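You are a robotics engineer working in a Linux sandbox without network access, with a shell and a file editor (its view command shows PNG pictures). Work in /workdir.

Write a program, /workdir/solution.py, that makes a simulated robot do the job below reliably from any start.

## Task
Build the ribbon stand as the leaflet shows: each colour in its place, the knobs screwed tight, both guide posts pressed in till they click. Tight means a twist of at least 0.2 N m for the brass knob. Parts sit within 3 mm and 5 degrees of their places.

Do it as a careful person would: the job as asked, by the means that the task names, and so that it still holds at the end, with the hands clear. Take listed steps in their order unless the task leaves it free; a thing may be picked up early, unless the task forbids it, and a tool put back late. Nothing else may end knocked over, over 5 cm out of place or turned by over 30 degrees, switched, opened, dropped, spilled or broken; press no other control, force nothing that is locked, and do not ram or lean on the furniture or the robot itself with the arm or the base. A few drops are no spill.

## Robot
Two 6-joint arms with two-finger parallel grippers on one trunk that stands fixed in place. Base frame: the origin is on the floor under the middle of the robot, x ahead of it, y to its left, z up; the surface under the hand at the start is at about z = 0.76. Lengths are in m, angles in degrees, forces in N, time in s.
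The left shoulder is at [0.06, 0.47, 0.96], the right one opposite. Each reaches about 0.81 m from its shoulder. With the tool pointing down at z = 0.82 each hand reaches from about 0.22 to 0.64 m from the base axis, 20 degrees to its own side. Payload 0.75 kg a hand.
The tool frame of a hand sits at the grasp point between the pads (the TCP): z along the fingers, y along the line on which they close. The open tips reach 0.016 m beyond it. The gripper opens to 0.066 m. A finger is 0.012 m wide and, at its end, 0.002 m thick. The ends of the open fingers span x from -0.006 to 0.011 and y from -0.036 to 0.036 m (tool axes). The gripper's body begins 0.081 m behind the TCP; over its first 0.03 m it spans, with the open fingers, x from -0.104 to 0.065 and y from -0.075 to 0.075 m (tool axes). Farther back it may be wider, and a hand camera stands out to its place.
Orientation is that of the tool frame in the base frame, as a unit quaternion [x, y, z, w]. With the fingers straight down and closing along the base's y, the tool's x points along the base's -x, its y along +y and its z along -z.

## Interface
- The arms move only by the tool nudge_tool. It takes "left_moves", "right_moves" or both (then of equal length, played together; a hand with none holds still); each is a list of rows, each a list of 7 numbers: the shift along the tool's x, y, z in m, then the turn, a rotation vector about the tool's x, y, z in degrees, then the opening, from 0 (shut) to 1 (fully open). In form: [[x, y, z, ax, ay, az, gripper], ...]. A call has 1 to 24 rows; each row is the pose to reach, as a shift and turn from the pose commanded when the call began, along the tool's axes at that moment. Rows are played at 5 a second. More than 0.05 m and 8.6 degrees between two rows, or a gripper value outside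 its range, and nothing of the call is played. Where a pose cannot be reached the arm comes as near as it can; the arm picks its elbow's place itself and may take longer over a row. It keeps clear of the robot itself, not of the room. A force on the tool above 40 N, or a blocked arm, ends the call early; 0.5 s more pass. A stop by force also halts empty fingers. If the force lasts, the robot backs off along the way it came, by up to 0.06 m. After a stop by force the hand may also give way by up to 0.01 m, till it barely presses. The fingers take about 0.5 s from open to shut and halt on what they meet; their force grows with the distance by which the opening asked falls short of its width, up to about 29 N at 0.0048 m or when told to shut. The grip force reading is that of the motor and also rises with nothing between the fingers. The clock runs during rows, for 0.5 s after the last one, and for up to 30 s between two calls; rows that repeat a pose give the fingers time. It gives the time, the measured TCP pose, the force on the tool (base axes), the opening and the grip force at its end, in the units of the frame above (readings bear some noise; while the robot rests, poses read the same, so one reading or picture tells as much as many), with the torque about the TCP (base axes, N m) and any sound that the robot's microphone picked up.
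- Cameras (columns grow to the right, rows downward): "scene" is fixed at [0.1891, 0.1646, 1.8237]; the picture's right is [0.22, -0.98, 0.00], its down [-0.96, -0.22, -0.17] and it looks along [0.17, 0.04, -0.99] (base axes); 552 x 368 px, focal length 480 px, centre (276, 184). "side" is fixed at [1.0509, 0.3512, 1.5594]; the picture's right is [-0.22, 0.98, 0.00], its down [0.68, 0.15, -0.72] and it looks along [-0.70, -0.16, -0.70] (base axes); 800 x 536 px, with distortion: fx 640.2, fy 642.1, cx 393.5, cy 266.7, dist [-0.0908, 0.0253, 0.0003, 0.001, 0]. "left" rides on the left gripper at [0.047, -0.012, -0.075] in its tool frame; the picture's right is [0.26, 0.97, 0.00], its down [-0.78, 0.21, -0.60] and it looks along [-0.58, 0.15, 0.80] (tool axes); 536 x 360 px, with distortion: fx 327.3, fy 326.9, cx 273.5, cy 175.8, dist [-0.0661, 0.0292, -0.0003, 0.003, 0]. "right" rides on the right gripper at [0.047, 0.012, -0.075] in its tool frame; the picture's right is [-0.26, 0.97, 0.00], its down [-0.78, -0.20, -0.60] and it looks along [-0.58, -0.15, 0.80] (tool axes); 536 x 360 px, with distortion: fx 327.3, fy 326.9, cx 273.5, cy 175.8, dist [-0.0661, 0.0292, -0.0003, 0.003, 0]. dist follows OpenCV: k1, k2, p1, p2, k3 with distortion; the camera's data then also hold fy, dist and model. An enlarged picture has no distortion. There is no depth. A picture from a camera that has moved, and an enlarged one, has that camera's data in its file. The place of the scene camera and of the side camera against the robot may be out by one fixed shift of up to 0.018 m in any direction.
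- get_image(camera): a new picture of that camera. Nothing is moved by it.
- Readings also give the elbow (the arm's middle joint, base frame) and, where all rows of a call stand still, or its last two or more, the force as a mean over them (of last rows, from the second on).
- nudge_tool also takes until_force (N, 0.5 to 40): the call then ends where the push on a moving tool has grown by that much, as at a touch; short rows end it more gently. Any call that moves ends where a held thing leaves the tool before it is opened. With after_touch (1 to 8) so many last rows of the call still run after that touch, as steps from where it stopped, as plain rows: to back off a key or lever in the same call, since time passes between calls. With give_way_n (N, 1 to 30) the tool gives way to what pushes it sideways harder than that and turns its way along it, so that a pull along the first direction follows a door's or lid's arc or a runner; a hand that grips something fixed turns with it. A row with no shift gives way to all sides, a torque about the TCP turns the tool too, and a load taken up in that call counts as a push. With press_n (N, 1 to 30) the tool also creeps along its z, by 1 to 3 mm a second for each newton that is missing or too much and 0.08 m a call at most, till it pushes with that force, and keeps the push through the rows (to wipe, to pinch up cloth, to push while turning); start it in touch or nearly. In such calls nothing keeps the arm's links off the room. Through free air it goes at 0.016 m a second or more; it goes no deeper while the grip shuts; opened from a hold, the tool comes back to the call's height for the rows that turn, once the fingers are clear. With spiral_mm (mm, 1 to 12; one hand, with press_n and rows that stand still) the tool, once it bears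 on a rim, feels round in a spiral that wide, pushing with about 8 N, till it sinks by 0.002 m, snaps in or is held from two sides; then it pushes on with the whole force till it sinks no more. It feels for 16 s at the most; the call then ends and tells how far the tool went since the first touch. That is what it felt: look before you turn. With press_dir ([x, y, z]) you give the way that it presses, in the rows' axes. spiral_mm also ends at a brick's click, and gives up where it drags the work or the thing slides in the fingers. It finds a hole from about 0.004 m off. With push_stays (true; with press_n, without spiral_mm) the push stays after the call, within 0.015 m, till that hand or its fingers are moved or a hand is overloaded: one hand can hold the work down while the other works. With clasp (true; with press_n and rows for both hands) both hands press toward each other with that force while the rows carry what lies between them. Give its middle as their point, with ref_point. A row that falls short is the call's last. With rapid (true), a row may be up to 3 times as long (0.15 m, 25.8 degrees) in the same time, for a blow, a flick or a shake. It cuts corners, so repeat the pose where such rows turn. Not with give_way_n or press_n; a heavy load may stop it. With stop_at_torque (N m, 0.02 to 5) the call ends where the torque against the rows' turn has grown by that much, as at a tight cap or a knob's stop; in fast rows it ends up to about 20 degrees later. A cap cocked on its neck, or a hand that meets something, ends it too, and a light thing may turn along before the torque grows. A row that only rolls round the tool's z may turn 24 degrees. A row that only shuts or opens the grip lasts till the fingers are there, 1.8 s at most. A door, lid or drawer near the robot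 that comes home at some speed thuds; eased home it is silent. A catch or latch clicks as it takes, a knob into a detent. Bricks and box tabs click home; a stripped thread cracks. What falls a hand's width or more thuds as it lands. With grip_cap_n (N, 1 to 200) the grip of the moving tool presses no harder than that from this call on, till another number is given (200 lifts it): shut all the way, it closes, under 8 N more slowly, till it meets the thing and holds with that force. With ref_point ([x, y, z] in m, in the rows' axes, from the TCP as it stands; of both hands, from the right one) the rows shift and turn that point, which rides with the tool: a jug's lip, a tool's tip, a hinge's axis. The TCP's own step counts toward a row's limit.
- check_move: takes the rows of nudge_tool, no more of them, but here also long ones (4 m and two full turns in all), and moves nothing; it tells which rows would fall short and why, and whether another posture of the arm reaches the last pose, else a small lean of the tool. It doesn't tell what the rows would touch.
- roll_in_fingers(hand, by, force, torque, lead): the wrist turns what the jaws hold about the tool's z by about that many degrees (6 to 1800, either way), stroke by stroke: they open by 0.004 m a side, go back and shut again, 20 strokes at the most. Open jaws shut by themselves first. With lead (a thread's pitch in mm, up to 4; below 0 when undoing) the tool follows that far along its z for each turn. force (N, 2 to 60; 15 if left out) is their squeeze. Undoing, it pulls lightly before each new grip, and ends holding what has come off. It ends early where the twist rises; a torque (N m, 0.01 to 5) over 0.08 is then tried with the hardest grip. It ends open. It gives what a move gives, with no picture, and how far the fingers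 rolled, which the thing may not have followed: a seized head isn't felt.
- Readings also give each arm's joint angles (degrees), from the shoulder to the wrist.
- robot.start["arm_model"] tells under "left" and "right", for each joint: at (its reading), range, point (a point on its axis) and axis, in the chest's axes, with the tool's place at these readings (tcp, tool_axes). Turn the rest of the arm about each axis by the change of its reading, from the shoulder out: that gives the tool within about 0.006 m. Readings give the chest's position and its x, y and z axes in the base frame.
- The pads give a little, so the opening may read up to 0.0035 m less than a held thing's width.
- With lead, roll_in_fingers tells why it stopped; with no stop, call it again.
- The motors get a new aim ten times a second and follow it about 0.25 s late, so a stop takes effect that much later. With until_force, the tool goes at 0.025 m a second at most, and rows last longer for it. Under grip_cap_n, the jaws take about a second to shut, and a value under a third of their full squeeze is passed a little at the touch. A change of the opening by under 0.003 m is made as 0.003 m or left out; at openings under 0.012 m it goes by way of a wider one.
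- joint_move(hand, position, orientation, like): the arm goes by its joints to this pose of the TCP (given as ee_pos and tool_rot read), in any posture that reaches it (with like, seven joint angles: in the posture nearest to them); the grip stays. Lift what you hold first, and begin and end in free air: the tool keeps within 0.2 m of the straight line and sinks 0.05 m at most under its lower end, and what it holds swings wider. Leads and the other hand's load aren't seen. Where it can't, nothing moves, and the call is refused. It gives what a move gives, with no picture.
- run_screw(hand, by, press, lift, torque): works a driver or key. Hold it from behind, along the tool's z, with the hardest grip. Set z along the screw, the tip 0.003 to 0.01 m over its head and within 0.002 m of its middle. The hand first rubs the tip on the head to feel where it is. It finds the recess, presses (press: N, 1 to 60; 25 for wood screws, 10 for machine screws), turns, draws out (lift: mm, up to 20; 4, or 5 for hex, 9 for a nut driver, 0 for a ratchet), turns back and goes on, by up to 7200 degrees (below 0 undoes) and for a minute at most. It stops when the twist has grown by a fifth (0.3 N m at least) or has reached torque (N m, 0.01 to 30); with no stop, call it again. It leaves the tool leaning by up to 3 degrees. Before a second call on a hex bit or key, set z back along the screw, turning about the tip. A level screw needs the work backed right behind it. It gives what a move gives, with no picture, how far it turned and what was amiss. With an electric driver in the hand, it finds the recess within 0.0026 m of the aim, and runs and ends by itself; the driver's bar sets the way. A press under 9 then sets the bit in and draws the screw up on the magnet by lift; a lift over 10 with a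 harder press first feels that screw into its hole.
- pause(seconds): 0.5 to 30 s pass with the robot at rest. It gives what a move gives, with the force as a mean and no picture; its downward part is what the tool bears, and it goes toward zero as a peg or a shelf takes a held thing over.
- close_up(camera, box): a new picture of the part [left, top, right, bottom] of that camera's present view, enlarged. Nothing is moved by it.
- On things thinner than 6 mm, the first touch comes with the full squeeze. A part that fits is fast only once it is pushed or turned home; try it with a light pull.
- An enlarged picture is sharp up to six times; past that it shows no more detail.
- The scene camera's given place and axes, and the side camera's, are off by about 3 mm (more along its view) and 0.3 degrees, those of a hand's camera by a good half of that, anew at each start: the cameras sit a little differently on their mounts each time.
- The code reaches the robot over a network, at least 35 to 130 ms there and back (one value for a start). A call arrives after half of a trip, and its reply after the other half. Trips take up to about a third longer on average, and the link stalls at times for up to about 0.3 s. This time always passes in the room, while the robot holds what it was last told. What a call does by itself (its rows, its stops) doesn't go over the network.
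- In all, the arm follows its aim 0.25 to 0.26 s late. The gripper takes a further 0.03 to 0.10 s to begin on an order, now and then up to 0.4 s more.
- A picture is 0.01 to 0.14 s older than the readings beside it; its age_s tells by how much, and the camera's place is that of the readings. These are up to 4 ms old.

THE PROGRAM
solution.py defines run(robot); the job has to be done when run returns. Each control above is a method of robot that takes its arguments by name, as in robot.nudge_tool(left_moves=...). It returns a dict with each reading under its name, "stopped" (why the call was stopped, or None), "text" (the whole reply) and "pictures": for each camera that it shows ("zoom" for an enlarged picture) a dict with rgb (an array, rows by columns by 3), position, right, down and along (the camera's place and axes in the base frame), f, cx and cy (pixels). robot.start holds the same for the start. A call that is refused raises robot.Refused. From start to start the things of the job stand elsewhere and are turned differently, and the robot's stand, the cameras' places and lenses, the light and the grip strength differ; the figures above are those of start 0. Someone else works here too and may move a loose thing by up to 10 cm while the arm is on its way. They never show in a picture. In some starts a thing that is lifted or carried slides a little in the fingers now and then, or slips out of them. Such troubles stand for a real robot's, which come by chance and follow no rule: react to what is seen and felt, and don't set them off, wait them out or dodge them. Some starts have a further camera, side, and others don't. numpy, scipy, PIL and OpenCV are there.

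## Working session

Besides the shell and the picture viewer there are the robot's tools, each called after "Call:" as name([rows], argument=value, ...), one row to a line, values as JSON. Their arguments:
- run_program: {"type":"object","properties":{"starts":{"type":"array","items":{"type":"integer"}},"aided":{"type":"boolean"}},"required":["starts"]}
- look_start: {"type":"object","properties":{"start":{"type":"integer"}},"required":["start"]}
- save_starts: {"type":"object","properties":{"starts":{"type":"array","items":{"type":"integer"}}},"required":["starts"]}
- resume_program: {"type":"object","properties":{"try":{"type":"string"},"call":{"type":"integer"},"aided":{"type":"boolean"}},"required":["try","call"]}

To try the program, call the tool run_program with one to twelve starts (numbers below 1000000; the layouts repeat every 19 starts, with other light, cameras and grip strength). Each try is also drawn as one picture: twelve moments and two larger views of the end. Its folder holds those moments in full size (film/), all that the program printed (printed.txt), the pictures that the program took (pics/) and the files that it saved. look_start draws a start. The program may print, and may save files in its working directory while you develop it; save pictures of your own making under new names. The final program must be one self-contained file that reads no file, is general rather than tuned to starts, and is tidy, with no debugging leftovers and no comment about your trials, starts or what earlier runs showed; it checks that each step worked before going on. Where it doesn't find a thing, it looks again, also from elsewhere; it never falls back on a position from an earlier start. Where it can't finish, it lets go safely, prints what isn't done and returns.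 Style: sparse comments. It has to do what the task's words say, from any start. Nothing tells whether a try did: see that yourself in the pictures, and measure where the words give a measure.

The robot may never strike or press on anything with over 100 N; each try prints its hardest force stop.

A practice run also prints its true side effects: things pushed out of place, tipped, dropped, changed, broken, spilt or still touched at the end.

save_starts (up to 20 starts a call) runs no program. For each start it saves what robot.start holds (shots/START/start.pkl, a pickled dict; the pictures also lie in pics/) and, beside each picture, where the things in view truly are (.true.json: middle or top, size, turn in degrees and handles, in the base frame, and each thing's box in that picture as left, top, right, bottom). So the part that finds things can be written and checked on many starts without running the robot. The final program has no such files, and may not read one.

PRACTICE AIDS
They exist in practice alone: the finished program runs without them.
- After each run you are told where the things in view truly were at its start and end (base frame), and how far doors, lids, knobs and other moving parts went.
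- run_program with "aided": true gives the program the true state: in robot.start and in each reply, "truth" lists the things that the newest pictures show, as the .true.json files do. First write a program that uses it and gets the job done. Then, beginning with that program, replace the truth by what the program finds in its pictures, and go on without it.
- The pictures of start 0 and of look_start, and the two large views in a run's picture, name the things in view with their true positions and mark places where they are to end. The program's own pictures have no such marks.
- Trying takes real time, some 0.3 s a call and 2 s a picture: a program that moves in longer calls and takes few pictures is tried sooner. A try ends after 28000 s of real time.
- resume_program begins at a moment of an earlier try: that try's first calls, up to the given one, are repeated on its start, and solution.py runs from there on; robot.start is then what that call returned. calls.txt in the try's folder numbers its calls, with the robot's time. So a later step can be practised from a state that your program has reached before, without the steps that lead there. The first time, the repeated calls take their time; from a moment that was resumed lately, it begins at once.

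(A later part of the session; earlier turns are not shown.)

Call:
run_program(starts=[1919,1920,1940,1923,1925,1927,1928,1930,1931,1932,1933,1934])

```text
start 1919: the program ran to its end; ended at 1807 s after 1064 calls; force stops 0; side effects: none; picture: runs/027_start1919/film.png
truly, at the start (base frame, m): ribbon stand base middle [0.463, 0.148, 0.808], turned -10.0 degrees; spacer ring middle [0.454, 0.573, 0.773], turned -92.0 degrees; wide red reel middle [0.378, 0.485, 0.782], turned -92.0 degrees; narrow white reel middle [0.527, -0.033, 0.776], turned 90.0 degrees; spacer ring middle [0.375, 0.558, 0.773], turned -1.0 degrees; wide yellow reel middle [0.376, 0.395, 0.782], turned -92.0 degrees; narrow purple reel middle [0.348, -0.069, 0.776], turned -81.0 degrees; spacer ring middle [0.438, 0.346, 0.773], turned 91.0 degrees; wide green reel middle [0.37, 0.622, 0.782], turned 78.0 degrees; narrow blue reel middle [0.438, -0.026, 0.776], turned -14.0 degrees; top bar middle [0.508, 0.481, 0.781], turned -92.0 degrees; brass knob middle [0.361, -0.146, 0.778], turned -81.0 degrees; brass knob middle [0.403, -0.123, 0.778], turned 26.0 degrees; brass knob middle [0.493, -0.16, 0.778], turned 132.0 degrees; guide post middle [0.448, -0.124, 0.776], turned 0.0 degrees; guide post middle [0.333, -0.198, 0.774], turned -171.0 degrees
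truly, at the end (base frame, m): ribbon stand base middle [0.446, 0.179, 0.808], turned -9.0 degrees; spacer ring middle [0.529, 0.185, 0.787], turned -152.0 degrees; wide red reel middle [0.367, 0.209, 0.807], turned -152.0 degrees; narrow white reel middle [0.368, 0.209, 0.83], turned -45.0 degrees; spacer ring middle [0.368, 0.209, 0.787], turned -61.0 degrees; wide yellow reel middle [0.448, 0.196, 0.807], turned -120.0 degrees; narrow purple reel middle [0.448, 0.197, 0.83], turned -30.0 degrees; spacer ring middle [0.448, 0.196, 0.787], turned 98.0 degrees; wide green reel middle [0.529, 0.185, 0.807], turned 19.0 degrees; narrow blue reel middle [0.528, 0.185, 0.83], turned 31.0 degrees; top bar middle [0.448, 0.198, 0.845], turned 171.0 degrees; brass knob middle [0.448, 0.197, 0.86], turned 18.0 degrees; brass knob middle [0.367, 0.209, 0.86], turned 180.0 degrees; brass knob middle [0.529, 0.185, 0.86], turned -36.0 degrees; guide post middle [0.399, 0.146, 0.8], turned 130.0 degrees; guide post middle [0.48, 0.134, 0.8], turned -21.0 degrees
The ribbon stand is built.

start 1920: the program ran to its end; ended at 4057 s after 2078 calls; force stops 0; side effects: none; picture: runs/027_start1920/film.png
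truly, at the start (base frame, m): ribbon stand base middle [0.512, 0.196, 0.808], turned 42.0 degrees; spacer ring middle [0.464, 0.595, 0.773], turned -159.0 degrees; wide red reel middle [0.391, 0.574, 0.782], turned -19.0 degrees; narrow white reel middle [0.553, -0.009, 0.776], turned -30.0 degrees; spacer ring middle [0.535, 0.67, 0.772], turned -13.0 degrees; wide yellow reel middle [0.411, 0.475, 0.782], turned 140.0 degrees; narrow purple reel middle [0.391, 0.013, 0.776], turned 79.0 degrees; spacer ring middle [0.392, 0.383, 0.772], turned 40.0 degrees; wide green reel middle [0.448, 0.721, 0.774], turned 138.0 degrees; narrow blue reel middle [0.588, -0.138, 0.776], turned -73.0 degrees; top bar middle [0.557, 0.524, 0.781], turned -89.0 degrees; brass knob middle [0.494, -0.18, 0.77], turned 20.0 degrees; brass knob middle [0.469, -0.053, 0.778], turned 137.0 degrees; brass knob middle [0.422, -0.168, 0.778], turned -127.0 degrees; guide post middle [0.397, -0.077, 0.775], turned -147.0 degrees; guide post middle [0.43, -0.115, 0.776], turned -177.0 degrees
truly, at the end (base frame, m): ribbon stand base middle [0.5, 0.219, 0.808], turned 40.0 degrees; spacer ring middle [0.489, 0.232, 0.787], turned -85.0 degrees; wide red reel middle [0.426, 0.18, 0.807], turned 41.0 degrees; narrow white reel middle [0.426, 0.18, 0.83], turned 60.0 degrees; spacer ring middle [0.552, 0.285, 0.787], turned -67.0 degrees; wide yellow reel middle [0.488, 0.232, 0.807], turned -160.0 degrees; narrow purple reel middle [0.488, 0.232, 0.83], turned 168.0 degrees; spacer ring middle [0.426, 0.18, 0.787], turned 26.0 degrees; wide green reel middle [0.552, 0.285, 0.807], turned 151.0 degrees; narrow blue reel middle [0.552, 0.285, 0.83], turned 97.0 degrees; top bar middle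 [0.488, 0.233, 0.845], turned -140.0 degrees; brass knob middle [0.551, 0.285, 0.86], turned 64.0 degrees; brass knob middle [0.426, 0.179, 0.86], turned -117.0 degrees; brass knob middle [0.489, 0.232, 0.86], turned -10.0 degrees; guide post middle [0.495, 0.162, 0.8], turned 24.0 degrees; guide post middle [0.52, -0.09, 0.776], turned 110.0 degrees
Trying again, as the right arm was stopped: stopped in row 4 (right hand): the held thing left the tool; the commanded pose is now the measured one
Trying again, as the guide post is not where it was seen
Trying again, as no guide post is found
Trying again, as no guide post is found
Trying again, as no guide post is found
Trying again, as no guide post is found
Trying again, as a pose is out of reach
Trying again, as no guide post is found
Stopped, as the guide post could not be fitted. Not done: guide post.

start 1940: the program ran to its end; ended at 1804 s after 1108 calls; force stops 0; side effects: none; picture: runs/027_start1940/film.png
truly, at the start (base frame, m): ribbon stand base middle [0.405, 0.278, 0.808], turned 172.0 degrees; spacer ring middle [0.395, 0.618, 0.773], turned 71.0 degrees; wide red reel middle [0.318, 0.608, 0.782], turned -90.0 degrees; narrow white reel middle [0.507, 0.086, 0.776], turned 35.0 degrees; spacer ring middle [0.39, 0.8, 0.765], turned 166.0 degrees; wide yellow reel middle [0.271, 0.741, 0.781], turned -125.0 degrees; narrow purple reel middle [0.341, -0.076, 0.775], turned -144.0 degrees; spacer ring middle [0.401, 0.476, 0.773], turned 47.0 degrees; wide green reel middle [0.362, 0.687, 0.782], turned -90.0 degrees; narrow blue reel middle [0.4, 0.094, 0.776], turned -90.0 degrees; top bar middle [0.448, 0.608, 0.781], turned -90.0 degrees; brass knob middle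 [0.286, 0.038, 0.778], turned 148.0 degrees; brass knob middle [0.317, 0.111, 0.778], turned 28.0 degrees; brass knob middle [0.339, 0.058, 0.778], turned -135.0 degrees; guide post middle [0.435, -0.01, 0.776], turned 66.0 degrees; guide post middle [0.473, -0.117, 0.768], turned 97.0 degrees
truly, at the end (base frame, m): ribbon stand base middle [0.402, 0.283, 0.808], turned 175.0 degrees; spacer ring middle [0.4, 0.265, 0.787], turned 11.0 degrees; wide red reel middle [0.482, 0.258, 0.807], turned 171.0 degrees; narrow white reel middle [0.482, 0.258, 0.83], turned 57.0 degrees; spacer ring middle [0.318, 0.273, 0.787], turned 144.0 degrees; wide yellow reel middle [0.4, 0.266, 0.807], turned -121.0 degrees; narrow purple reel middle [0.4, 0.265, 0.83], turned -78.0 degrees; spacer ring middle [0.482, 0.259, 0.787], turned 36.0 degrees; wide green reel middle [0.318, 0.273, 0.807], turned -132.0 degrees; narrow blue reel middle [0.318, 0.273, 0.83], turned -147.0 degrees; top bar middle [0.4, 0.266, 0.845], turned 175.0 degrees; brass knob middle [0.4, 0.265, 0.86], turned -132.0 degrees; brass knob middle [0.482, 0.259, 0.86], turned 80.0 degrees; brass knob middle [0.318, 0.272, 0.86], turned -48.0 degrees; guide post middle [0.446, 0.32, 0.8], turned -67.0 degrees; guide post middle [0.364, 0.327, 0.8], turned 110.0 degrees
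Trying again, as the knob is not in its place
Trying again, as the knob does not go in
The ribbon stand is built.

start 1923: the program ran to its end; ended at 2554 s after 1500 calls; force stops 0; side effects: none; picture: runs/027_start1923/film.png
truly, at the start (base frame, m): ribbon stand base middle [0.404, 0.23, 0.808], turned -33.0 degrees; spacer ring middle [0.335, 0.616, 0.773], turned -126.0 degrees; wide red reel middle [0.305, 0.706, 0.774], turned -28.0 degrees; narrow white reel middle [0.48, -0.006, 0.776], turned -90.0 degrees; spacer ring middle [0.358, 0.542, 0.773], turned -73.0 degrees; wide yellow reel middle [0.304, 0.461, 0.782], turned 31.0 degrees; narrow purple reel middle [0.296, 0.021, 0.776], turned 158.0 degrees; spacer ring middle [0.379, 0.485, 0.773], turned -85.0 degrees; wide green reel middle [0.391, 0.725, 0.774], turned 92.0 degrees; narrow blue reel middle [0.4, -0.006, 0.776], turned -90.0 degrees; top bar middle [0.444, 0.525, 0.781], turned -90.0 degrees; brass knob middle [0.29, -0.079, 0.778], turned -66.0 degrees; brass knob middle [0.407, -0.118, 0.778], turned -113.0 degrees; brass knob middle [0.484, -0.139, 0.778], turned -13.0 degrees; guide post middle [0.392, -0.163, 0.775], turned -21.0 degrees; guide post middle [0.27, -0.145, 0.771], turned -106.0 degrees
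truly, at the end (base frame, m): ribbon stand base middle [0.398, 0.234, 0.808], turned -33.0 degrees; spacer ring middle [0.408, 0.25, 0.787], turned -135.0 degrees; wide red reel middle [0.34, 0.295, 0.807], turned -136.0 degrees; narrow white reel middle [0.34, 0.294, 0.83], turned -73.0 degrees; spacer ring middle [0.339, 0.295, 0.787], turned -72.0 degrees; wide yellow reel middle [0.408, 0.25, 0.807], turned 17.0 degrees; narrow purple reel middle [0.408, 0.25, 0.83], turned 173.0 degrees; spacer ring middle [0.477, 0.205, 0.787], turned -69.0 degrees; wide green reel middle [0.476, 0.205, 0.807], turned 77.0 degrees; narrow blue reel middle [0.476, 0.205, 0.83], turned -60.0 degrees; top bar middle [0.408, 0.25, 0.845], turned 147.0 degrees; brass knob middle [0.339, 0.294, 0.86], turned 84.0 degrees; brass knob middle [0.408, 0.249, 0.86], turned -37.0 degrees; brass knob middle [0.477, 0.205, 0.86], turned 167.0 degrees; guide post middle [0.411, 0.178, 0.8], turned -68.0 degrees; guide post middle [0.342, 0.223, 0.8], turned -125.0 degrees
Trying again, as the fingers do not get down round the knob
Trying again, as no knob is found
Trying again, as the guide post does not go in
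Trying again, as the right arm was stopped: stopped in row 4 (right hand): the held thing left the tool; the commanded pose is now the measured one
The ribbon stand is built.

start 1925: the program ran to its end; ended at 1419 s after 856 calls; force stops 0; side effects: none; picture: runs/027_start1925/film.png
truly, at the start (base frame, m): ribbon stand base middle [0.474, 0.204, 0.808], turned -86.0 degrees; spacer ring middle [0.342, 0.696, 0.765], turned -18.0 degrees; wide red reel middle [0.308, 0.562, 0.782], turned -102.0 degrees; narrow white reel middle [0.297, -0.113, 0.776], turned 80.0 degrees; spacer ring middle [0.37, 0.488, 0.773], turned -41.0 degrees; wide yellow reel middle [0.293, 0.399, 0.782], turned -169.0 degrees; narrow purple reel middle [0.408, 0.005, 0.776], turned 175.0 degrees; spacer ring middle [0.446, 0.375, 0.77], turned 59.0 degrees; wide green reel middle [0.45, 0.719, 0.774], turned 1.0 degrees; narrow blue reel middle [0.52, -0.013, 0.775], turned -134.0 degrees; top bar middle [0.444, 0.525, 0.781], turned -90.0 degrees; brass knob middle [0.408, -0.138, 0.778], turned 87.0 degrees; brass knob middle [0.463, -0.179, 0.77], turned -60.0 degrees; brass knob middle [0.349, -0.021, 0.778], turned 83.0 degrees; guide post middle [0.398, -0.062, 0.776], turned 71.0 degrees; guide post middle [0.424, -0.093, 0.776], turned 80.0 degrees
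truly, at the end (base frame, m): ribbon stand base middle [0.473, 0.203, 0.808], turned -84.0 degrees; spacer ring middle [0.49, 0.205, 0.787], turned 177.0 degrees; wide red reel middle [0.482, 0.287, 0.807], turned -162.0 degrees; narrow white reel middle [0.483, 0.286, 0.83], turned 51.0 degrees; spacer ring middle [0.482, 0.286, 0.787], turned -68.0 degrees; wide yellow reel middle [0.49, 0.206, 0.807], turned 145.0 degrees; narrow purple reel middle [0.491, 0.205, 0.83], turned 145.0 degrees; spacer ring middle [0.498, 0.124, 0.787], turned 68.0 degrees; wide green reel middle [0.499, 0.124, 0.807], turned -165.0 degrees; narrow blue reel middle [0.499, 0.124, 0.83], turned -81.0 degrees; top bar middle [0.49, 0.525, 0.772], turned -91.0 degrees; brass knob middle [0.408, -0.138, 0.778], turned 87.0 degrees; brass knob middle [0.463, -0.179, 0.77], turned -60.0 degrees; brass knob middle [0.349, -0.021, 0.778], turned 83.0 degrees; guide post middle [0.398, -0.062, 0.776], turned 70.0 degrees; guide post middle [0.424, -0.093, 0.776], turned 80.0 degrees
Trying again, as a pose is out of reach
Trying again, as the left arm was stopped: stopped in row 4 (left hand): the held thing left the tool; the commanded pose is now the measured one
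Trying again, as there is no way to take the top bar
Trying again, as there is no way to take the top bar
Trying again, as there is no way to take the top bar
Trying again, as there is no way to take the top bar
Trying again, as there is no way to take the top bar
Trying again, as there is no way to take the top bar
Trying again, as there is no way to take the top bar
Stopped, as the top bar could not be fitted. Not done: top bar, knob, knob, knob, guide post, guide post.

start 1927: the program ran to its end; ended at 2244 s after 1368 calls; force stops 0; side effects: none; picture: runs/027_start1927/film.png
truly, at the start (base frame, m): ribbon stand base middle [0.412, 0.252, 0.808], turned 170.0 degrees; spacer ring middle [0.406, 0.608, 0.773], turned -150.0 degrees; wide red reel middle [0.432, 0.757, 0.774], turned -133.0 degrees; narrow white reel middle [0.497, 0.074, 0.776], turned -147.0 degrees; spacer ring middle [0.36, 0.552, 0.773], turned -32.0 degrees; wide yellow reel middle [0.32, 0.445, 0.782], turned 153.0 degrees; narrow purple reel middle [0.29, 0.075, 0.776], turned -101.0 degrees; spacer ring middle [0.401, 0.447, 0.773], turned -147.0 degrees; wide green reel middle [0.329, 0.683, 0.782], turned 66.0 degrees; narrow blue reel middle [0.377, -0.023, 0.776], turned -105.0 degrees; top bar middle [0.465, 0.546, 0.781], turned -96.0 degrees; brass knob middle [0.286, -0.129, 0.77], turned 85.0 degrees; brass knob middle [0.363, -0.087, 0.778], turned 20.0 degrees; brass knob middle [0.446, -0.003, 0.778], turned 108.0 degrees; guide post middle [0.258, -0.031, 0.773], turned -158.0 degrees; guide post middle [0.316, -0.047, 0.776], turned 49.0 degrees
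truly, at the end (base frame, m): ribbon stand base middle [0.409, 0.253, 0.808], turned 171.0 degrees; spacer ring middle [0.326, 0.249, 0.787], turned 120.0 degrees; wide red reel middle [0.487, 0.222, 0.807], turned -178.0 degrees; narrow white reel middle [0.487, 0.222, 0.83], turned -132.0 degrees; spacer ring middle [0.487, 0.222, 0.787], turned -124.0 degrees; wide yellow reel middle [0.405, 0.235, 0.807], turned -176.0 degrees; narrow purple reel middle [0.406, 0.235, 0.83], turned 2.0 degrees; spacer ring middle [0.406, 0.235, 0.787], turned 153.0 degrees; wide green reel middle [0.325, 0.249, 0.807], turned 53.0 degrees; narrow blue reel middle [0.326, 0.249, 0.83], turned 60.0 degrees; top bar middle [0.405, 0.235, 0.845], turned 170.0 degrees; brass knob middle [0.325, 0.249, 0.86], turned 22.0 degrees; brass knob middle [0.406, 0.235, 0.86], turned -128.0 degrees; brass knob middle [0.487, 0.222, 0.86], turned 178.0 degrees; guide post middle [0.455, 0.287, 0.81], turned -20.0 degrees; guide post middle [0.322, -0.026, 0.776], turned 137.0 degrees
Trying again, as the red reel is not where it was seen
Trying again, as the fingers do not get down round the guide post
Trying again, as the fingers do not get down round the guide post
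Trying again, as the fingers do not get down round the guide post
Trying again, as the fingers do not get down round the guide post
Trying again, as the fingers do not get down round the guide post
Trying again, as the fingers do not get down round the guide post
Trying again, as the fingers do not get down round the guide post
Trying again, as the fingers do not get down round the guide post
Stopped, as the guide post could not be fitted. Not done: guide post.

start 1928: the program ran to its end; ended at 2094 s after 1319 calls; force stops 0; side effects: none; picture: runs/027_start1928/film.png
truly, at the start (base frame, m): ribbon stand base middle [0.464, 0.151, 0.808], turned 30.0 degrees; spacer ring middle [0.438, 0.565, 0.773], turned -90.0 degrees; wide red reel middle [0.488, 0.64, 0.779], turned -44.0 degrees; narrow white reel middle [0.513, -0.057, 0.776], turned -112.0 degrees; spacer ring middle [0.373, 0.674, 0.765], turned 86.0 degrees; wide yellow reel middle [0.392, 0.331, 0.782], turned -44.0 degrees; narrow purple reel middle [0.342, -0.057, 0.775], turned -109.0 degrees; spacer ring middle [0.447, 0.412, 0.773], turned -5.0 degrees; wide green reel middle [0.375, 0.522, 0.782], turned 88.0 degrees; narrow blue reel middle [0.428, -0.065, 0.776], turned -10.0 degrees; top bar middle [0.494, 0.475, 0.781], turned -90.0 degrees; brass knob middle [0.373, -0.168, 0.778], turned 62.0 degrees; brass knob middle [0.477, -0.181, 0.778], turned 45.0 degrees; brass knob middle [0.533, -0.195, 0.778], turned 5.0 degrees; guide post middle [0.342, -0.26, 0.768], turned 79.0 degrees; guide post middle [0.33, -0.124, 0.771], turned -152.0 degrees
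truly, at the end (base frame, m): ribbon stand base middle [0.461, 0.154, 0.808], turned 31.0 degrees; spacer ring middle [0.451, 0.17, 0.787], turned -124.0 degrees; wide red reel middle [0.381, 0.128, 0.807], turned -103.0 degrees; narrow white reel middle [0.381, 0.129, 0.83], turned -36.0 degrees; spacer ring middle [0.382, 0.128, 0.787], turned 89.0 degrees; wide yellow reel middle [0.451, 0.17, 0.807], turned 95.0 degrees; narrow purple reel middle [0.451, 0.17, 0.83], turned 89.0 degrees; spacer ring middle [0.522, 0.21, 0.787], turned 56.0 degrees; wide green reel middle [0.522, 0.21, 0.807], turned 151.0 degrees; narrow blue reel middle [0.522, 0.21, 0.83], turned 82.0 degrees; top bar middle [0.453, 0.169, 0.845], turned 31.0 degrees; brass knob middle [0.381, 0.128, 0.86], turned 43.0 degrees; brass knob middle [0.452, 0.169, 0.86], turned -139.0 degrees; brass knob middle [0.522, 0.211, 0.86], turned 158.0 degrees; guide post middle [0.516, 0.14, 0.8], turned 164.0 degrees; guide post middle [0.446, 0.099, 0.8], turned -152.0 degrees
Trying again, as the knob is not on its stud
The ribbon stand is built.

start 1930: the program ran to its end; ended at 2481 s after 1439 calls; force stops 0; side effects: none; picture: runs/027_start1930/film.png
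truly, at the start (base frame, m): ribbon stand base middle [0.401, 0.195, 0.808], turned -138.0 degrees; spacer ring middle [0.389, 0.596, 0.773], turned 81.0 degrees; wide red reel middle [0.311, 0.62, 0.782], turned 6.0 degrees; narrow white reel middle [0.387, -0.178, 0.774], turned -61.0 degrees; spacer ring middle [0.475, 0.688, 0.771], turned 85.0 degrees; wide yellow reel middle [0.377, 0.46, 0.782], turned 22.0 degrees; narrow purple reel middle [0.279, 0.005, 0.775], turned -22.0 degrees; spacer ring middle [0.468, 0.376, 0.765], turned -12.0 degrees; wide green reel middle [0.317, 0.699, 0.779], turned -14.0 degrees; narrow blue reel middle [0.451, 0.011, 0.776], turned 31.0 degrees; top bar middle [0.453, 0.547, 0.781], turned -87.0 degrees; brass knob middle [0.298, -0.067, 0.778], turned 158.0 degrees; brass knob middle [0.365, -0.065, 0.778], turned 118.0 degrees; brass knob middle [0.48, -0.084, 0.778], turned -90.0 degrees; guide post middle [0.461, -0.142, 0.776], turned 75.0 degrees; guide post middle [0.31, -0.163, 0.774], turned -111.0 degrees
truly, at the end (base frame, m): ribbon stand base middle [0.404, 0.194, 0.808], turned -135.0 degrees; spacer ring middle [0.475, 0.238, 0.787], turned 67.0 degrees; wide red reel middle [0.475, 0.238, 0.807], turned 67.0 degrees; narrow white reel middle [0.475, 0.239, 0.83], turned 144.0 degrees; spacer ring middle [0.416, 0.181, 0.787], turned 114.0 degrees; wide yellow reel middle [0.416, 0.181, 0.807], turned 39.0 degrees; narrow purple reel middle [0.417, 0.181, 0.83], turned 44.0 degrees; spacer ring middle [0.357, 0.123, 0.787], turned 27.0 degrees; wide green reel middle [0.359, 0.124, 0.807], turned -58.0 degrees; narrow blue reel middle [0.359, 0.124, 0.83], turned 122.0 degrees; top bar middle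 [0.416, 0.181, 0.845], turned -136.0 degrees; brass knob middle [0.475, 0.239, 0.86], turned -134.0 degrees; brass knob middle [0.416, 0.181, 0.86], turned 132.0 degrees; brass knob middle [0.358, 0.124, 0.86], turned -171.0 degrees; guide post middle [0.471, -0.126, 0.776], turned -14.0 degrees; guide post middle [0.405, 0.251, 0.8], turned -175.0 degrees
Trying again, as the spacer ring is not where it was seen
Trying again, as the fingers do not get down round the guide post
Trying again, as the fingers do not get down round the guide post
Trying again, as the fingers do not get down round the guide post
Trying again, as the fingers do not get down round the guide post
Trying again, as the fingers do not get down round the guide post
Trying again, as the fingers do not get down round the guide post
Trying again, as the fingers do not get down round the guide post
Trying again, as the fingers do not get down round the guide post
Stopped, as the guide post could not be fitted. Not done: guide post.

start 1931: the program ran to its end; ended at 2797 s after 1632 calls; force stops 0; side effects: none; picture: runs/027_start1931/film.png
truly, at the start (base frame, m): ribbon stand base middle [0.392, 0.195, 0.808], turned -57.0 degrees; spacer ring middle [0.37, 0.515, 0.773], turned -121.0 degrees; wide red reel middle [0.342, 0.72, 0.774], turned 171.0 degrees; narrow white reel middle [0.52, -0.01, 0.775], turned 124.0 degrees; spacer ring middle [0.467, 0.664, 0.771], turned -22.0 degrees; wide yellow reel middle [0.32, 0.388, 0.782], turned 162.0 degrees; narrow purple reel middle [0.32, -0.006, 0.776], turned -90.0 degrees; spacer ring middle [0.461, 0.379, 0.771], turned -24.0 degrees; wide green reel middle [0.3, 0.582, 0.782], turned 177.0 degrees;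 narrow blue reel middle [0.4, -0.006, 0.776], turned -90.0 degrees; top bar middle [0.443, 0.519, 0.781], turned -91.0 degrees; brass knob middle [0.46, -0.184, 0.77], turned -112.0 degrees; brass knob middle [0.296, -0.14, 0.778], turned -49.0 degrees; brass knob middle [0.48, -0.084, 0.778], turned -90.0 degrees; guide post middle [0.423, -0.056, 0.776], turned -12.0 degrees; guide post middle [0.395, -0.134, 0.776], turned 29.0 degrees
truly, at the end (base frame, m): ribbon stand base middle [0.393, 0.197, 0.808], turned -55.0 degrees; spacer ring middle [0.361, 0.275, 0.787], turned 141.0 degrees; wide red reel middle [0.361, 0.275, 0.807], turned 39.0 degrees; narrow white reel middle [0.36, 0.274, 0.83], turned 107.0 degrees; spacer ring middle [0.455, 0.14, 0.787], turned -141.0 degrees; wide yellow reel middle [0.408, 0.208, 0.807], turned 133.0 degrees; narrow purple reel middle [0.408, 0.208, 0.83], turned -73.0 degrees; spacer ring middle [0.408, 0.207, 0.787], turned -36.0 degrees; wide green reel middle [0.455, 0.14, 0.807], turned 118.0 degrees; narrow blue reel middle [0.455, 0.14, 0.83], turned -88.0 degrees; top bar middle [0.407, 0.208, 0.845], turned 125.0 degrees; brass knob middle [0.455, 0.14, 0.86], turned 124.0 degrees; brass knob middle [0.36, 0.274, 0.86], turned -44.0 degrees; brass knob middle [0.408, 0.207, 0.86], turned -74.0 degrees; guide post middle [0.337, 0.207, 0.8], turned -84.0 degrees; guide post middle [0.384, 0.14, 0.8], turned 53.0 degrees
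Trying again, as the right arm was stopped: stopped in row 4 (right hand): the held thing left the tool; the commanded pose is now the measured one
Trying again, as the fingers do not get down round the knob
Trying again, as the fingers do not get down round the knob
Trying again, as the fingers do not get down round the knob
Trying again, as the fingers do not get down round the knob
Trying again, as the fingers do not get down round the knob
The ribbon stand is built.

start 1932: the program ran to its end; ended at 4061 s after 2174 calls; force stops 0; side effects: none; picture: runs/027_start1932/film.png
truly, at the start (base frame, m): ribbon stand base middle [0.472, 0.291, 0.808], turned 25.0 degrees; spacer ring middle [0.507, 0.806, 0.765], turned 127.0 degrees; wide red reel middle [0.342, 0.627, 0.782], turned 0.0 degrees; narrow white reel middle [0.559, 0.125, 0.776], turned -175.0 degrees; spacer ring middle [0.425, 0.713, 0.773], turned 33.0 degrees; wide yellow reel middle [0.363, 0.487, 0.782], turned 7.0 degrees; narrow purple reel middle [0.372, 0.105, 0.776], turned -93.0 degrees; spacer ring middle [0.486, 0.478, 0.771], turned 14.0 degrees; wide green reel middle [0.338, 0.758, 0.782], turned 37.0 degrees; narrow blue reel middle [0.452, 0.101, 0.776], turned -93.0 degrees; top bar middle [0.494, 0.625, 0.781], turned -90.0 degrees; brass knob middle [0.395, 0.038, 0.778], turned 172.0 degrees; brass knob middle [0.525, -0.053, 0.778], turned -18.0 degrees; brass knob middle [0.515, -0.004, 0.778], turned 96.0 degrees; guide post middle [0.46, -0.005, 0.776], turned -168.0 degrees; guide post middle [0.515, 0.071, 0.776], turned -136.0 degrees
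truly, at the end (base frame, m): ribbon stand base middle [0.471, 0.294, 0.808], turned 27.0 degrees; spacer ring middle [0.537, 0.347, 0.787], turned 158.0 degrees; wide red reel middle [0.391, 0.274, 0.807], turned 30.0 degrees; narrow white reel middle [0.391, 0.273, 0.83], turned -114.0 degrees; spacer ring middle [0.463, 0.31, 0.787], turned 65.0 degrees; wide yellow reel middle [0.464, 0.31, 0.807], turned 83.0 degrees; narrow purple reel middle [0.464, 0.31, 0.83], turned 27.0 degrees; spacer ring middle [0.39, 0.273, 0.787], turned -38.0 degrees; wide green reel middle [0.537, 0.347, 0.807], turned -50.0 degrees; narrow blue reel middle [0.537, 0.347, 0.83], turned -16.0 degrees; top bar middle [0.464, 0.31, 0.845], turned -153.0 degrees; brass knob middle [0.39, 0.274, 0.86], turned -54.0 degrees; brass knob middle [0.463, 0.31, 0.86], turned 75.0 degrees; brass knob middle [0.582, 0.197, 0.774], turned -19.0 degrees; guide post middle [0.46, -0.002, 0.776], turned 102.0 degrees; guide post middle [0.514, 0.073, 0.776], turned 134.0 degrees
Trying again, as the knob is not on its stud
Trying again, as no knob is found
Trying again, as no knob is found
Trying again, as no knob is found
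Trying again, as no knob is found
Trying again, as no knob is found
Trying again, as no knob is found
Trying again, as no knob is found
Trying again, as no knob is found
Stopped, as the knob could not be fitted. Not done: knob, guide post, guide post.

start 1933: the program ran to its end; ended at 1784 s after 1111 calls; force stops 0; side effects: none; picture: runs/027_start1933/film.png
truly, at the start (base frame, m): ribbon stand base middle [0.394, 0.234, 0.808], turned 143.0 degrees; spacer ring middle [0.4, 0.538, 0.773], turned -101.0 degrees; wide red reel middle [0.455, 0.675, 0.781], turned 5.0 degrees; narrow white reel middle [0.508, 0.004, 0.776], turned 96.0 degrees; spacer ring middle [0.289, 0.715, 0.765], turned -86.0 degrees; wide yellow reel middle [0.287, 0.45, 0.781], turned 55.0 degrees; narrow purple reel middle [0.294, 0.028, 0.776], turned -112.0 degrees; spacer ring middle [0.41, 0.433, 0.773], turned -87.0 degrees; wide green reel middle [0.303, 0.61, 0.782], turned -20.0 degrees; narrow blue reel middle [0.4, -0.006, 0.776], turned -90.0 degrees; top bar middle [0.46, 0.526, 0.781], turned -87.0 degrees; brass knob middle [0.298, -0.152, 0.778], turned 22.0 degrees; brass knob middle [0.379, -0.085, 0.778], turned 73.0 degrees; brass knob middle [0.315, -0.094, 0.778], turned 85.0 degrees; guide post middle [0.387, -0.139, 0.776], turned -134.0 degrees; guide post middle [0.475, -0.18, 0.772], turned -104.0 degrees
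truly, at the end (base frame, m): ribbon stand base middle [0.388, 0.237, 0.808], turned 143.0 degrees; spacer ring middle [0.443, 0.174, 0.787], turned 152.0 degrees; wide red reel middle [0.444, 0.174, 0.807], turned -116.0 degrees; narrow white reel middle [0.444, 0.174, 0.83], turned 108.0 degrees; spacer ring middle [0.313, 0.272, 0.787], turned -97.0 degrees; wide yellow reel middle [0.378, 0.224, 0.807], turned 25.0 degrees; narrow purple reel middle [0.378, 0.223, 0.83], turned -81.0 degrees; spacer ring middle [0.378, 0.224, 0.787], turned -162.0 degrees; wide green reel middle [0.313, 0.272, 0.807], turned -139.0 degrees; narrow blue reel middle [0.313, 0.272, 0.83], turned 164.0 degrees; top bar middle [0.378, 0.222, 0.845], turned 143.0 degrees; brass knob middle [0.312, 0.273, 0.86], turned 84.0 degrees; brass knob middle [0.378, 0.223, 0.86], turned -87.0 degrees; brass knob middle [0.443, 0.173, 0.86], turned 62.0 degrees; guide post middle [0.445, 0.244, 0.8], turned -64.0 degrees; guide post middle [0.38, 0.294, 0.8], turned 106.0 degrees
Trying again, as the spacer ring is not where it was seen
The ribbon stand is built.

start 1934: the program ran to its end; ended at 3053 s after 1545 calls; force stops 0; side effects: none; picture: runs/027_start1934/film.png
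truly, at the start (base frame, m): ribbon stand base middle [0.453, 0.306, 0.808], turned -154.0 degrees; spacer ring middle [0.446, 0.742, 0.772], turned 32.0 degrees; wide red reel middle [0.436, 0.671, 0.782], turned -95.0 degrees; narrow white reel middle [0.572, 0.104, 0.775], turned 124.0 degrees; spacer ring middle [0.423, 0.82, 0.765], turned -115.0 degrees; wide yellow reel middle [0.375, 0.506, 0.782], turned -90.0 degrees; narrow purple reel middle [0.363, 0.137, 0.775], turned -22.0 degrees; spacer ring middle [0.451, 0.478, 0.773], turned -44.0 degrees; wide green reel middle [0.349, 0.678, 0.782], turned -159.0 degrees; narrow blue reel middle [0.467, 0.089, 0.776], turned 44.0 degrees; top bar middle [0.505, 0.596, 0.781], turned -90.0 degrees; brass knob middle [0.346, 0.0, 0.778], turned 120.0 degrees; brass knob middle [0.414, 0.003, 0.778], turned 121.0 degrees; brass knob middle [0.331, -0.078, 0.77], turned -110.0 degrees; guide post middle [0.396, -0.09, 0.768], turned 74.0 degrees; guide post middle [0.532, -0.04, 0.776], turned -156.0 degrees
truly, at the end (base frame, m): ribbon stand base middle [0.452, 0.307, 0.808], turned -154.0 degrees; spacer ring middle [0.459, 0.29, 0.787], turned -27.0 degrees; wide red reel middle [0.533, 0.326, 0.807], turned -95.0 degrees; narrow white reel middle [0.572, 0.104, 0.775], turned 124.0 degrees; spacer ring middle [0.385, 0.255, 0.787], turned -174.0 degrees; wide yellow reel middle [0.459, 0.291, 0.807], turned -120.0 degrees; narrow purple reel middle [0.46, 0.291, 0.83], turned 2.0 degrees; spacer ring middle [0.534, 0.326, 0.787], turned 51.0 degrees; wide green reel middle [0.385, 0.256, 0.807], turned 141.0 degrees; narrow blue reel middle [0.533, 0.327, 0.83], turned 149.0 degrees; top bar middle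 [0.505, 0.596, 0.781], turned -90.0 degrees; brass knob middle [0.346, 0.0, 0.778], turned 120.0 degrees; brass knob middle [0.414, 0.003, 0.778], turned 121.0 degrees; brass knob middle [0.331, -0.078, 0.77], turned -110.0 degrees; guide post middle [0.396, -0.09, 0.768], turned 74.0 degrees; guide post middle [0.532, -0.04, 0.776], turned -156.0 degrees
Trying again, as no blue reel is found
Trying again, as no blue reel is found
Trying again, as no blue reel is found
Trying again, as no blue reel is found
Trying again, as no blue reel is found
Trying again, as no blue reel is found
Trying again, as no blue reel is found
Trying again, as no blue reel is found
Stopped, as the blue reel could not be fitted. Not done: blue reel, top bar, knob, knob, knob, guide post, guide post.
```

```bash
cd /workdir && ls && wc -l src/*.py work/devlog.py && ls runs | tail -20
```

```text
pics
runs
shots
solution.py
src
start0
work
   536 src/a_core.py
   131 src/b_calib.py
   200 src/c_model.py
   195 src/d_find.py
   147 src/e_plan.py
   743 src/f_job.py
    86 work/devlog.py
  2038 total
022_start1913
023_start1913
024_start1921
025_start1903
025_start1905
025_start1907
025_start1910
026_start1905
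027_start1919
027_start1920
027_start1923
027_start1925
027_start1927
027_start1928
027_start1930
027_start1931
027_start1932
027_start1933
027_start1934
027_start1940
```

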